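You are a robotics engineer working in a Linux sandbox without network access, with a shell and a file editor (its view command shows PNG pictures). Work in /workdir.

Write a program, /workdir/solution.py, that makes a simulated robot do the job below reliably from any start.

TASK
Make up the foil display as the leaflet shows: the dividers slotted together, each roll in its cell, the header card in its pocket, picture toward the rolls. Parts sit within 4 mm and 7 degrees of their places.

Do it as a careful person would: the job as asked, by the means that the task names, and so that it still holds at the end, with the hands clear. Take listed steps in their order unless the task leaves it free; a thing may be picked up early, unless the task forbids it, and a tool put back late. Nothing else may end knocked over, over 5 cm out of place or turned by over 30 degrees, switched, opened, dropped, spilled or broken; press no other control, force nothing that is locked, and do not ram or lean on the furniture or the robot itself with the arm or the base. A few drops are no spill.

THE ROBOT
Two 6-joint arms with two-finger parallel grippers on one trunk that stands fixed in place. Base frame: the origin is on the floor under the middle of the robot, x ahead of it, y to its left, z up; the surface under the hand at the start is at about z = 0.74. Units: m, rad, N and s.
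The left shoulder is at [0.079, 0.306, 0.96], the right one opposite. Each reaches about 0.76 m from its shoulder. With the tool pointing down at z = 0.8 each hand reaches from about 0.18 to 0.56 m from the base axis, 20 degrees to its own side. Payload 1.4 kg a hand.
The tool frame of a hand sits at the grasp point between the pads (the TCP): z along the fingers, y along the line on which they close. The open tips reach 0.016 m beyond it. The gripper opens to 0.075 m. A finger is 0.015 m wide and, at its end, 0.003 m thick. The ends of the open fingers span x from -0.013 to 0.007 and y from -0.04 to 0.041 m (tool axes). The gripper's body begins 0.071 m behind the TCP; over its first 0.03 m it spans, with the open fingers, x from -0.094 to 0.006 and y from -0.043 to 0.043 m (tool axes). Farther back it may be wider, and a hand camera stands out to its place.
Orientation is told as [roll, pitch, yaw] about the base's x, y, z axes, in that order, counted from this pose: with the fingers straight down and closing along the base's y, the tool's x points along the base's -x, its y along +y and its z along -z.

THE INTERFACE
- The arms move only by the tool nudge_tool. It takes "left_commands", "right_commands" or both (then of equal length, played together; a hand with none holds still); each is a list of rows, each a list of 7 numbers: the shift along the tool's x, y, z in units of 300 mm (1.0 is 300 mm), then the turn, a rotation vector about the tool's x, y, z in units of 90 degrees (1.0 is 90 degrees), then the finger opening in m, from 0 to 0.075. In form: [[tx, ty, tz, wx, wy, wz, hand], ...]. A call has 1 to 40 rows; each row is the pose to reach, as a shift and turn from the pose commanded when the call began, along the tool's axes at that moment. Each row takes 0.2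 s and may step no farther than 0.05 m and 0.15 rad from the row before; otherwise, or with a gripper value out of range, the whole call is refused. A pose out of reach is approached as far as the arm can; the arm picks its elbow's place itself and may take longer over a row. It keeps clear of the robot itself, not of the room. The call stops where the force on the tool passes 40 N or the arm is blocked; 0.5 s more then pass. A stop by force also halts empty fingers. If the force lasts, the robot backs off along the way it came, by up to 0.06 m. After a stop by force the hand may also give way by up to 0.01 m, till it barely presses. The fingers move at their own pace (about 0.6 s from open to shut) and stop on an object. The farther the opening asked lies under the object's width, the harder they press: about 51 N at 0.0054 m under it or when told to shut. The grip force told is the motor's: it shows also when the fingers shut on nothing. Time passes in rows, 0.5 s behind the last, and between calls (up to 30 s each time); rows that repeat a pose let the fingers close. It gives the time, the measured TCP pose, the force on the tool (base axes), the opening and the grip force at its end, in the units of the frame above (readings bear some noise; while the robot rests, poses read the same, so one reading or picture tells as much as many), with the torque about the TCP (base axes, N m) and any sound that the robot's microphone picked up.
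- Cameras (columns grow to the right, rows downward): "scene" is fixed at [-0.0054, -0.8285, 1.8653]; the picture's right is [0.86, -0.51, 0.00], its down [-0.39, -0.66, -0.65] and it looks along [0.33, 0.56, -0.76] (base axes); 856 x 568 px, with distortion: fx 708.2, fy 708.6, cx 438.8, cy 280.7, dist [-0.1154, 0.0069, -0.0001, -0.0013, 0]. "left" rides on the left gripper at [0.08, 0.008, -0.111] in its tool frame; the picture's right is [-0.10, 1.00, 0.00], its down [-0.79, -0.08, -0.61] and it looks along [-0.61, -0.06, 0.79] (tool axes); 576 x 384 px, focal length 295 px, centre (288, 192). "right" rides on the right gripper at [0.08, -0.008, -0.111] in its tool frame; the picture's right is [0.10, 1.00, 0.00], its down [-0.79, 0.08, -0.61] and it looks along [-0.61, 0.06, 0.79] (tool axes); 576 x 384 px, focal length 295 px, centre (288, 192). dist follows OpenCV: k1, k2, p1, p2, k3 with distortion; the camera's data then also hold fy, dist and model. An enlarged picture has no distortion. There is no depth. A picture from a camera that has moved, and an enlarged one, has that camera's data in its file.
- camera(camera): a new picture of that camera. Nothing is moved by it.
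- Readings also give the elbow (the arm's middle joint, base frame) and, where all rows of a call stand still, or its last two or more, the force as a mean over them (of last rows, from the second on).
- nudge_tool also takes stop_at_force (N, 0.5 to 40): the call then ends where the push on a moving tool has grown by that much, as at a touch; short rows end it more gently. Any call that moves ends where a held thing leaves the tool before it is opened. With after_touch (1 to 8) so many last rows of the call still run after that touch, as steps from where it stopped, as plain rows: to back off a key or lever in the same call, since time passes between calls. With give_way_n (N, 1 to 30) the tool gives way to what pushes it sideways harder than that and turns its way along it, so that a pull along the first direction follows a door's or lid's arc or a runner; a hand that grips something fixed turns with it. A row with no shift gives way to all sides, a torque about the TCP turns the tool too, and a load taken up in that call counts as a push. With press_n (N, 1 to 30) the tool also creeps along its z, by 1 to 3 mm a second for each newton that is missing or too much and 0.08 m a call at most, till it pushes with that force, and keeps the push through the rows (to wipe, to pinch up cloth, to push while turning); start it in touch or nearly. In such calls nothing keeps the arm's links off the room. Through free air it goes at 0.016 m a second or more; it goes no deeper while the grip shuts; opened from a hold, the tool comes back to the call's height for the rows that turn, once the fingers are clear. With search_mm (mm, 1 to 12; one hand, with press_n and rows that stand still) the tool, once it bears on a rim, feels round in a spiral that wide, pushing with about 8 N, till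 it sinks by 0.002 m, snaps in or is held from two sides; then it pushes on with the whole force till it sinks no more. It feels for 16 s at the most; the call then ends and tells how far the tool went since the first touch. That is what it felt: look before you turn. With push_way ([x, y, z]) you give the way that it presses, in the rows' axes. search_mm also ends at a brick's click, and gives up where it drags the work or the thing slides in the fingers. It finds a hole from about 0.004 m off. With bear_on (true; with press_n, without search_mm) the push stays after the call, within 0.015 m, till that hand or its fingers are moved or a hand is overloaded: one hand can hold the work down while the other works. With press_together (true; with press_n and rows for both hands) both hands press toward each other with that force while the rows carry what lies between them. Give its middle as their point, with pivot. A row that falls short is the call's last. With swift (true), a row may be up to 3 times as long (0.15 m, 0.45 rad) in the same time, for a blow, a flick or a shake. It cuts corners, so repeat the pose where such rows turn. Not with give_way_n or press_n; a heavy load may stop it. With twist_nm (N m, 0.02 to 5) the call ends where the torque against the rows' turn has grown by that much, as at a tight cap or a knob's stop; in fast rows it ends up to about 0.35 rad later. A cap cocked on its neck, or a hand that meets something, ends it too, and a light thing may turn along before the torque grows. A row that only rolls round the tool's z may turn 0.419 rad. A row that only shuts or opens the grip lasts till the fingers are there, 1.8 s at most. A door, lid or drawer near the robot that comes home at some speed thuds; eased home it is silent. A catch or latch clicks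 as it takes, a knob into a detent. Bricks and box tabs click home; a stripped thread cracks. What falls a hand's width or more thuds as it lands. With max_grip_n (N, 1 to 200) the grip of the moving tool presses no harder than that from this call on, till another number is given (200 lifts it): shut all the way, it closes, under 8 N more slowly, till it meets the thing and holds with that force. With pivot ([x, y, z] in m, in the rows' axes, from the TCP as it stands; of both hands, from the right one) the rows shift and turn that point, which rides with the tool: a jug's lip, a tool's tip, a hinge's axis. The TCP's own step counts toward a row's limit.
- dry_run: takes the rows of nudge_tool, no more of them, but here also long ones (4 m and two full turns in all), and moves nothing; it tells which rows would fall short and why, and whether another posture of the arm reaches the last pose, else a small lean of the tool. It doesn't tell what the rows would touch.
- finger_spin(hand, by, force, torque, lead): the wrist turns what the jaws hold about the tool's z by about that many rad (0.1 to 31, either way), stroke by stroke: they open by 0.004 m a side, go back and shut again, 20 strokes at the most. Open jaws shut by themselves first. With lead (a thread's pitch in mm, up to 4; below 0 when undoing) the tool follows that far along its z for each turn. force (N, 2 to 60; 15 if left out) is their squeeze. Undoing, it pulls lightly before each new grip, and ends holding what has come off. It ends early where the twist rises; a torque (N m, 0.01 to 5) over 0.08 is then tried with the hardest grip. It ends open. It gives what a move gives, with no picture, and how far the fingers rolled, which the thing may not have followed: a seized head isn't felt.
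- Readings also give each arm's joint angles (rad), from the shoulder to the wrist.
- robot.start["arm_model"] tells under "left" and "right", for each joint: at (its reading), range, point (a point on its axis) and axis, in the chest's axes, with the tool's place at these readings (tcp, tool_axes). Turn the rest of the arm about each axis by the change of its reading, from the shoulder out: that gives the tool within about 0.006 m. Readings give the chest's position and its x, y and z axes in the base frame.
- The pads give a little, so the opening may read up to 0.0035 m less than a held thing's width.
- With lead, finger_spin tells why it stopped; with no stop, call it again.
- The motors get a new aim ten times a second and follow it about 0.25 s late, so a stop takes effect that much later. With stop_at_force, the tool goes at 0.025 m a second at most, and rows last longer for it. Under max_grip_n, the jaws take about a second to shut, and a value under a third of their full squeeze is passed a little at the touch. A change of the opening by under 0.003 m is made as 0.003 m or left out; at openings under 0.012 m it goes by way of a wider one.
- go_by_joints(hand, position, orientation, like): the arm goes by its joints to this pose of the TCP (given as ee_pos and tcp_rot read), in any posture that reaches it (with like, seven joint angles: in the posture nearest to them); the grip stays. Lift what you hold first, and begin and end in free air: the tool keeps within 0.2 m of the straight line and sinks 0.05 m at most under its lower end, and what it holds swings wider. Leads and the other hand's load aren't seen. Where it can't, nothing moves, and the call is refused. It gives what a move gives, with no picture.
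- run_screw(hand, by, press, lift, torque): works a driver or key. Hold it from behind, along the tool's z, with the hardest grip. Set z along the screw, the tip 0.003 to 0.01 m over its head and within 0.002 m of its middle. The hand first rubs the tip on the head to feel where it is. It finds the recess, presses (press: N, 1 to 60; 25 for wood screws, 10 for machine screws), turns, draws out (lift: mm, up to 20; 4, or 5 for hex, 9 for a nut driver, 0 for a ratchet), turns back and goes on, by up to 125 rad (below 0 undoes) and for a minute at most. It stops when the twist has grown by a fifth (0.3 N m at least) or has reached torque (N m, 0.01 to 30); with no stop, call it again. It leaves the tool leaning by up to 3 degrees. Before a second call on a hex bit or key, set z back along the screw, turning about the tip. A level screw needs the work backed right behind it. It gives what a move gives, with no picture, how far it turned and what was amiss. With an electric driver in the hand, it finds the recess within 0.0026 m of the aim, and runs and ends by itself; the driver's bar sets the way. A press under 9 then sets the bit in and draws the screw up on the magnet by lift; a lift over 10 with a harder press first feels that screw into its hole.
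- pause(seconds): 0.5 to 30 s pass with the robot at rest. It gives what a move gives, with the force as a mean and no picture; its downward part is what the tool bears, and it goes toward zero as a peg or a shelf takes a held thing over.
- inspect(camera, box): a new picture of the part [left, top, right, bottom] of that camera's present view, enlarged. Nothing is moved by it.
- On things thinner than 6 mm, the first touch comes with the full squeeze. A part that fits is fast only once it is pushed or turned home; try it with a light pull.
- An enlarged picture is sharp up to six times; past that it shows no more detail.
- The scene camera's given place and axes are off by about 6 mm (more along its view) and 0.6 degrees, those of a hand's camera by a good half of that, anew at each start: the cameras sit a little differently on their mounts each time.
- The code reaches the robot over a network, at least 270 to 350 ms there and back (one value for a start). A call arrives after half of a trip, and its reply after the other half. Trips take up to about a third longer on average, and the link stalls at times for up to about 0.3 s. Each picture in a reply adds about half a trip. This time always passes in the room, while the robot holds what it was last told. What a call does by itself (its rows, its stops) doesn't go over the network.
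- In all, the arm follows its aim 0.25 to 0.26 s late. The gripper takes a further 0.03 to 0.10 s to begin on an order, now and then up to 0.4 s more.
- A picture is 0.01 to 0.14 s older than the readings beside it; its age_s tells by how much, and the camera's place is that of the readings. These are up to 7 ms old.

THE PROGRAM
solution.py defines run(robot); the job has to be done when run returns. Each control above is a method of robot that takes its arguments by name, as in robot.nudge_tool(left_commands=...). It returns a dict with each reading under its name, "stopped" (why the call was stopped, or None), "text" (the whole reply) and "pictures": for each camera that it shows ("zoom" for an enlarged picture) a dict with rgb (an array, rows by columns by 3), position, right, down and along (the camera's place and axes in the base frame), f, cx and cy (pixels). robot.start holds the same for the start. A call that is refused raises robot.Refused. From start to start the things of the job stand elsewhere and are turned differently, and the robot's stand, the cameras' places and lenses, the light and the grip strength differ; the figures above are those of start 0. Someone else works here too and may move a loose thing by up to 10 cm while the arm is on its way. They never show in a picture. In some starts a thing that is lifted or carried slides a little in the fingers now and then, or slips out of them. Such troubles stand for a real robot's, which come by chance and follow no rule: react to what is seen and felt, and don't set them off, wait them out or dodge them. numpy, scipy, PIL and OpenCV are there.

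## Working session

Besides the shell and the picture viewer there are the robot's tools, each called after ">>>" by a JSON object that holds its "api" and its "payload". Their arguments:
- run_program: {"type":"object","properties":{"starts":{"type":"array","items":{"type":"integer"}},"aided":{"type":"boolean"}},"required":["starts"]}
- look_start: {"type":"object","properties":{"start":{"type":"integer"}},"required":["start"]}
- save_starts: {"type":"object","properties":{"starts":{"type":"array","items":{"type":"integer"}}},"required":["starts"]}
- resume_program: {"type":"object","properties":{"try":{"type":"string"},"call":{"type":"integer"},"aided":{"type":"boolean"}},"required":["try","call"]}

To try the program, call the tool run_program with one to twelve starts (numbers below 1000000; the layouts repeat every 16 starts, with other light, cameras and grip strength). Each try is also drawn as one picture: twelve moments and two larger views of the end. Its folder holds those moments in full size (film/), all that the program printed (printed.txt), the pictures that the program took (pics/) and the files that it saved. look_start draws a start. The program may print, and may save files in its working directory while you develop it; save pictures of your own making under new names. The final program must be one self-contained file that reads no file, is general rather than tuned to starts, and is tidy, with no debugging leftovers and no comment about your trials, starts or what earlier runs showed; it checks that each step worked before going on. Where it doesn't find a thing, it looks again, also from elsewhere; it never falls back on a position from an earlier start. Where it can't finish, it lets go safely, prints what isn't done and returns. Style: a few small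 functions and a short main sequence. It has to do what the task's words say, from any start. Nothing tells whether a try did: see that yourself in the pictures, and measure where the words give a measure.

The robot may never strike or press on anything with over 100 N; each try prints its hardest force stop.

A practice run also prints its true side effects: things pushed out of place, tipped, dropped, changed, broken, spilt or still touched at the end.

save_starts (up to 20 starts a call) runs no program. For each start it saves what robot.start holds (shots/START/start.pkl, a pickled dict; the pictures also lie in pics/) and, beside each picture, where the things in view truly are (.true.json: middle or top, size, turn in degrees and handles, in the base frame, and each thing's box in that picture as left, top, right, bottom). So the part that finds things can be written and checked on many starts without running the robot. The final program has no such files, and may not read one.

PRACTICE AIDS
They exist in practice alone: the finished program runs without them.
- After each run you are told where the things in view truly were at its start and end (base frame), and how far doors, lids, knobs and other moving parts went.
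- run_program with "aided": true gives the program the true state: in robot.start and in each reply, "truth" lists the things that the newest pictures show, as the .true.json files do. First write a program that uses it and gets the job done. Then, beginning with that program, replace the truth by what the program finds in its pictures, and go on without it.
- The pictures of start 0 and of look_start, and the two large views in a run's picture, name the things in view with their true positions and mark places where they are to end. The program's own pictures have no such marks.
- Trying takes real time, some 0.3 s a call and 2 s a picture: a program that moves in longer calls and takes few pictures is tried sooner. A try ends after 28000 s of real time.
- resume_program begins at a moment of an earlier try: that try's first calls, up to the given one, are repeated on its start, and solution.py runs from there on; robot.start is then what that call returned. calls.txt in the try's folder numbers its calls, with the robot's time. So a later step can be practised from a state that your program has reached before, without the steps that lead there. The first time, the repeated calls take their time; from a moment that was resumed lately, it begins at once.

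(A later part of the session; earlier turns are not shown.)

View /workdir/runs/081_start144/film.png

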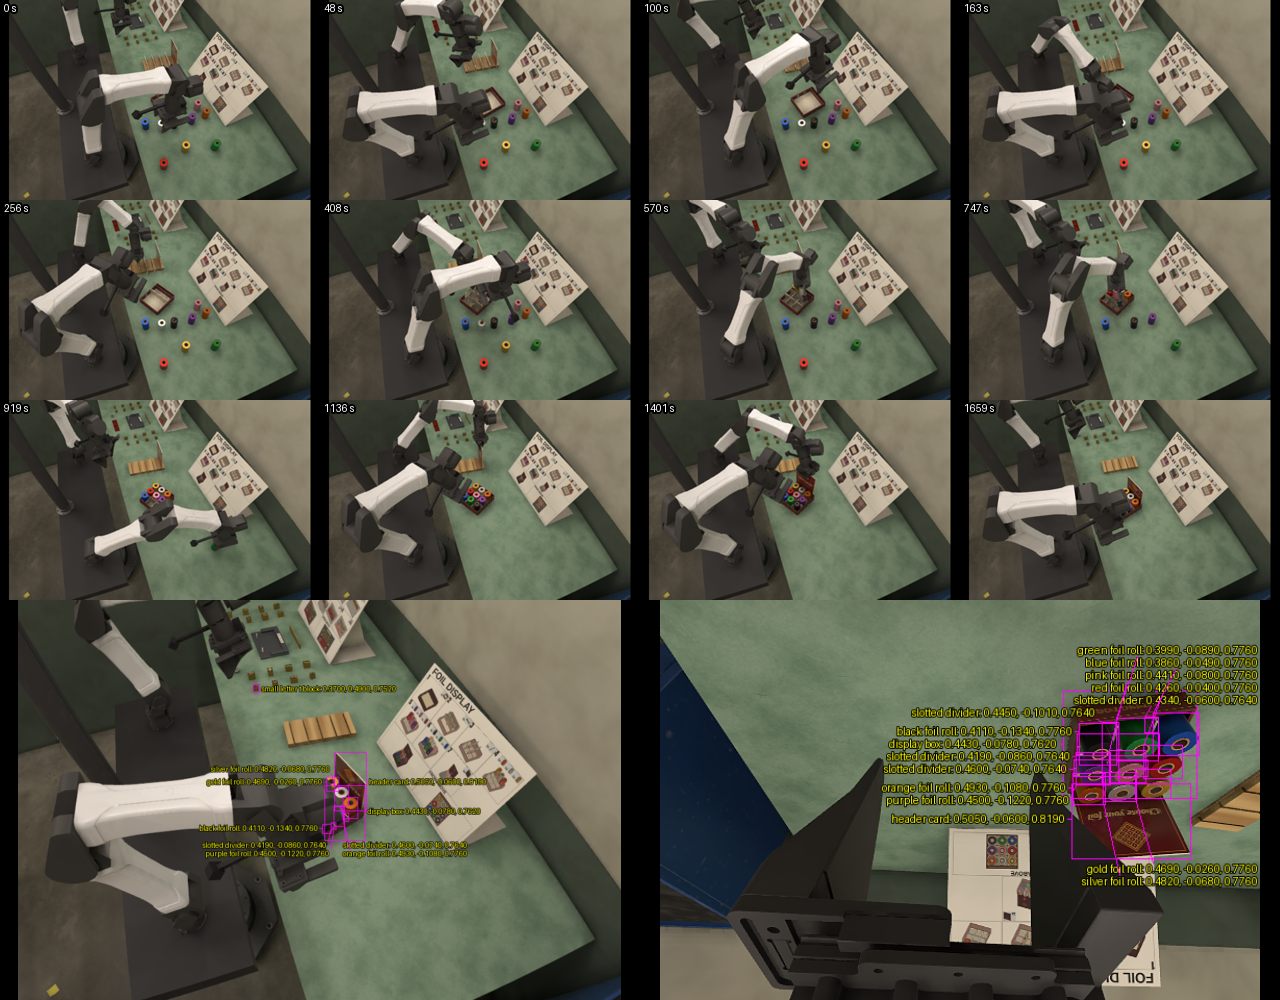

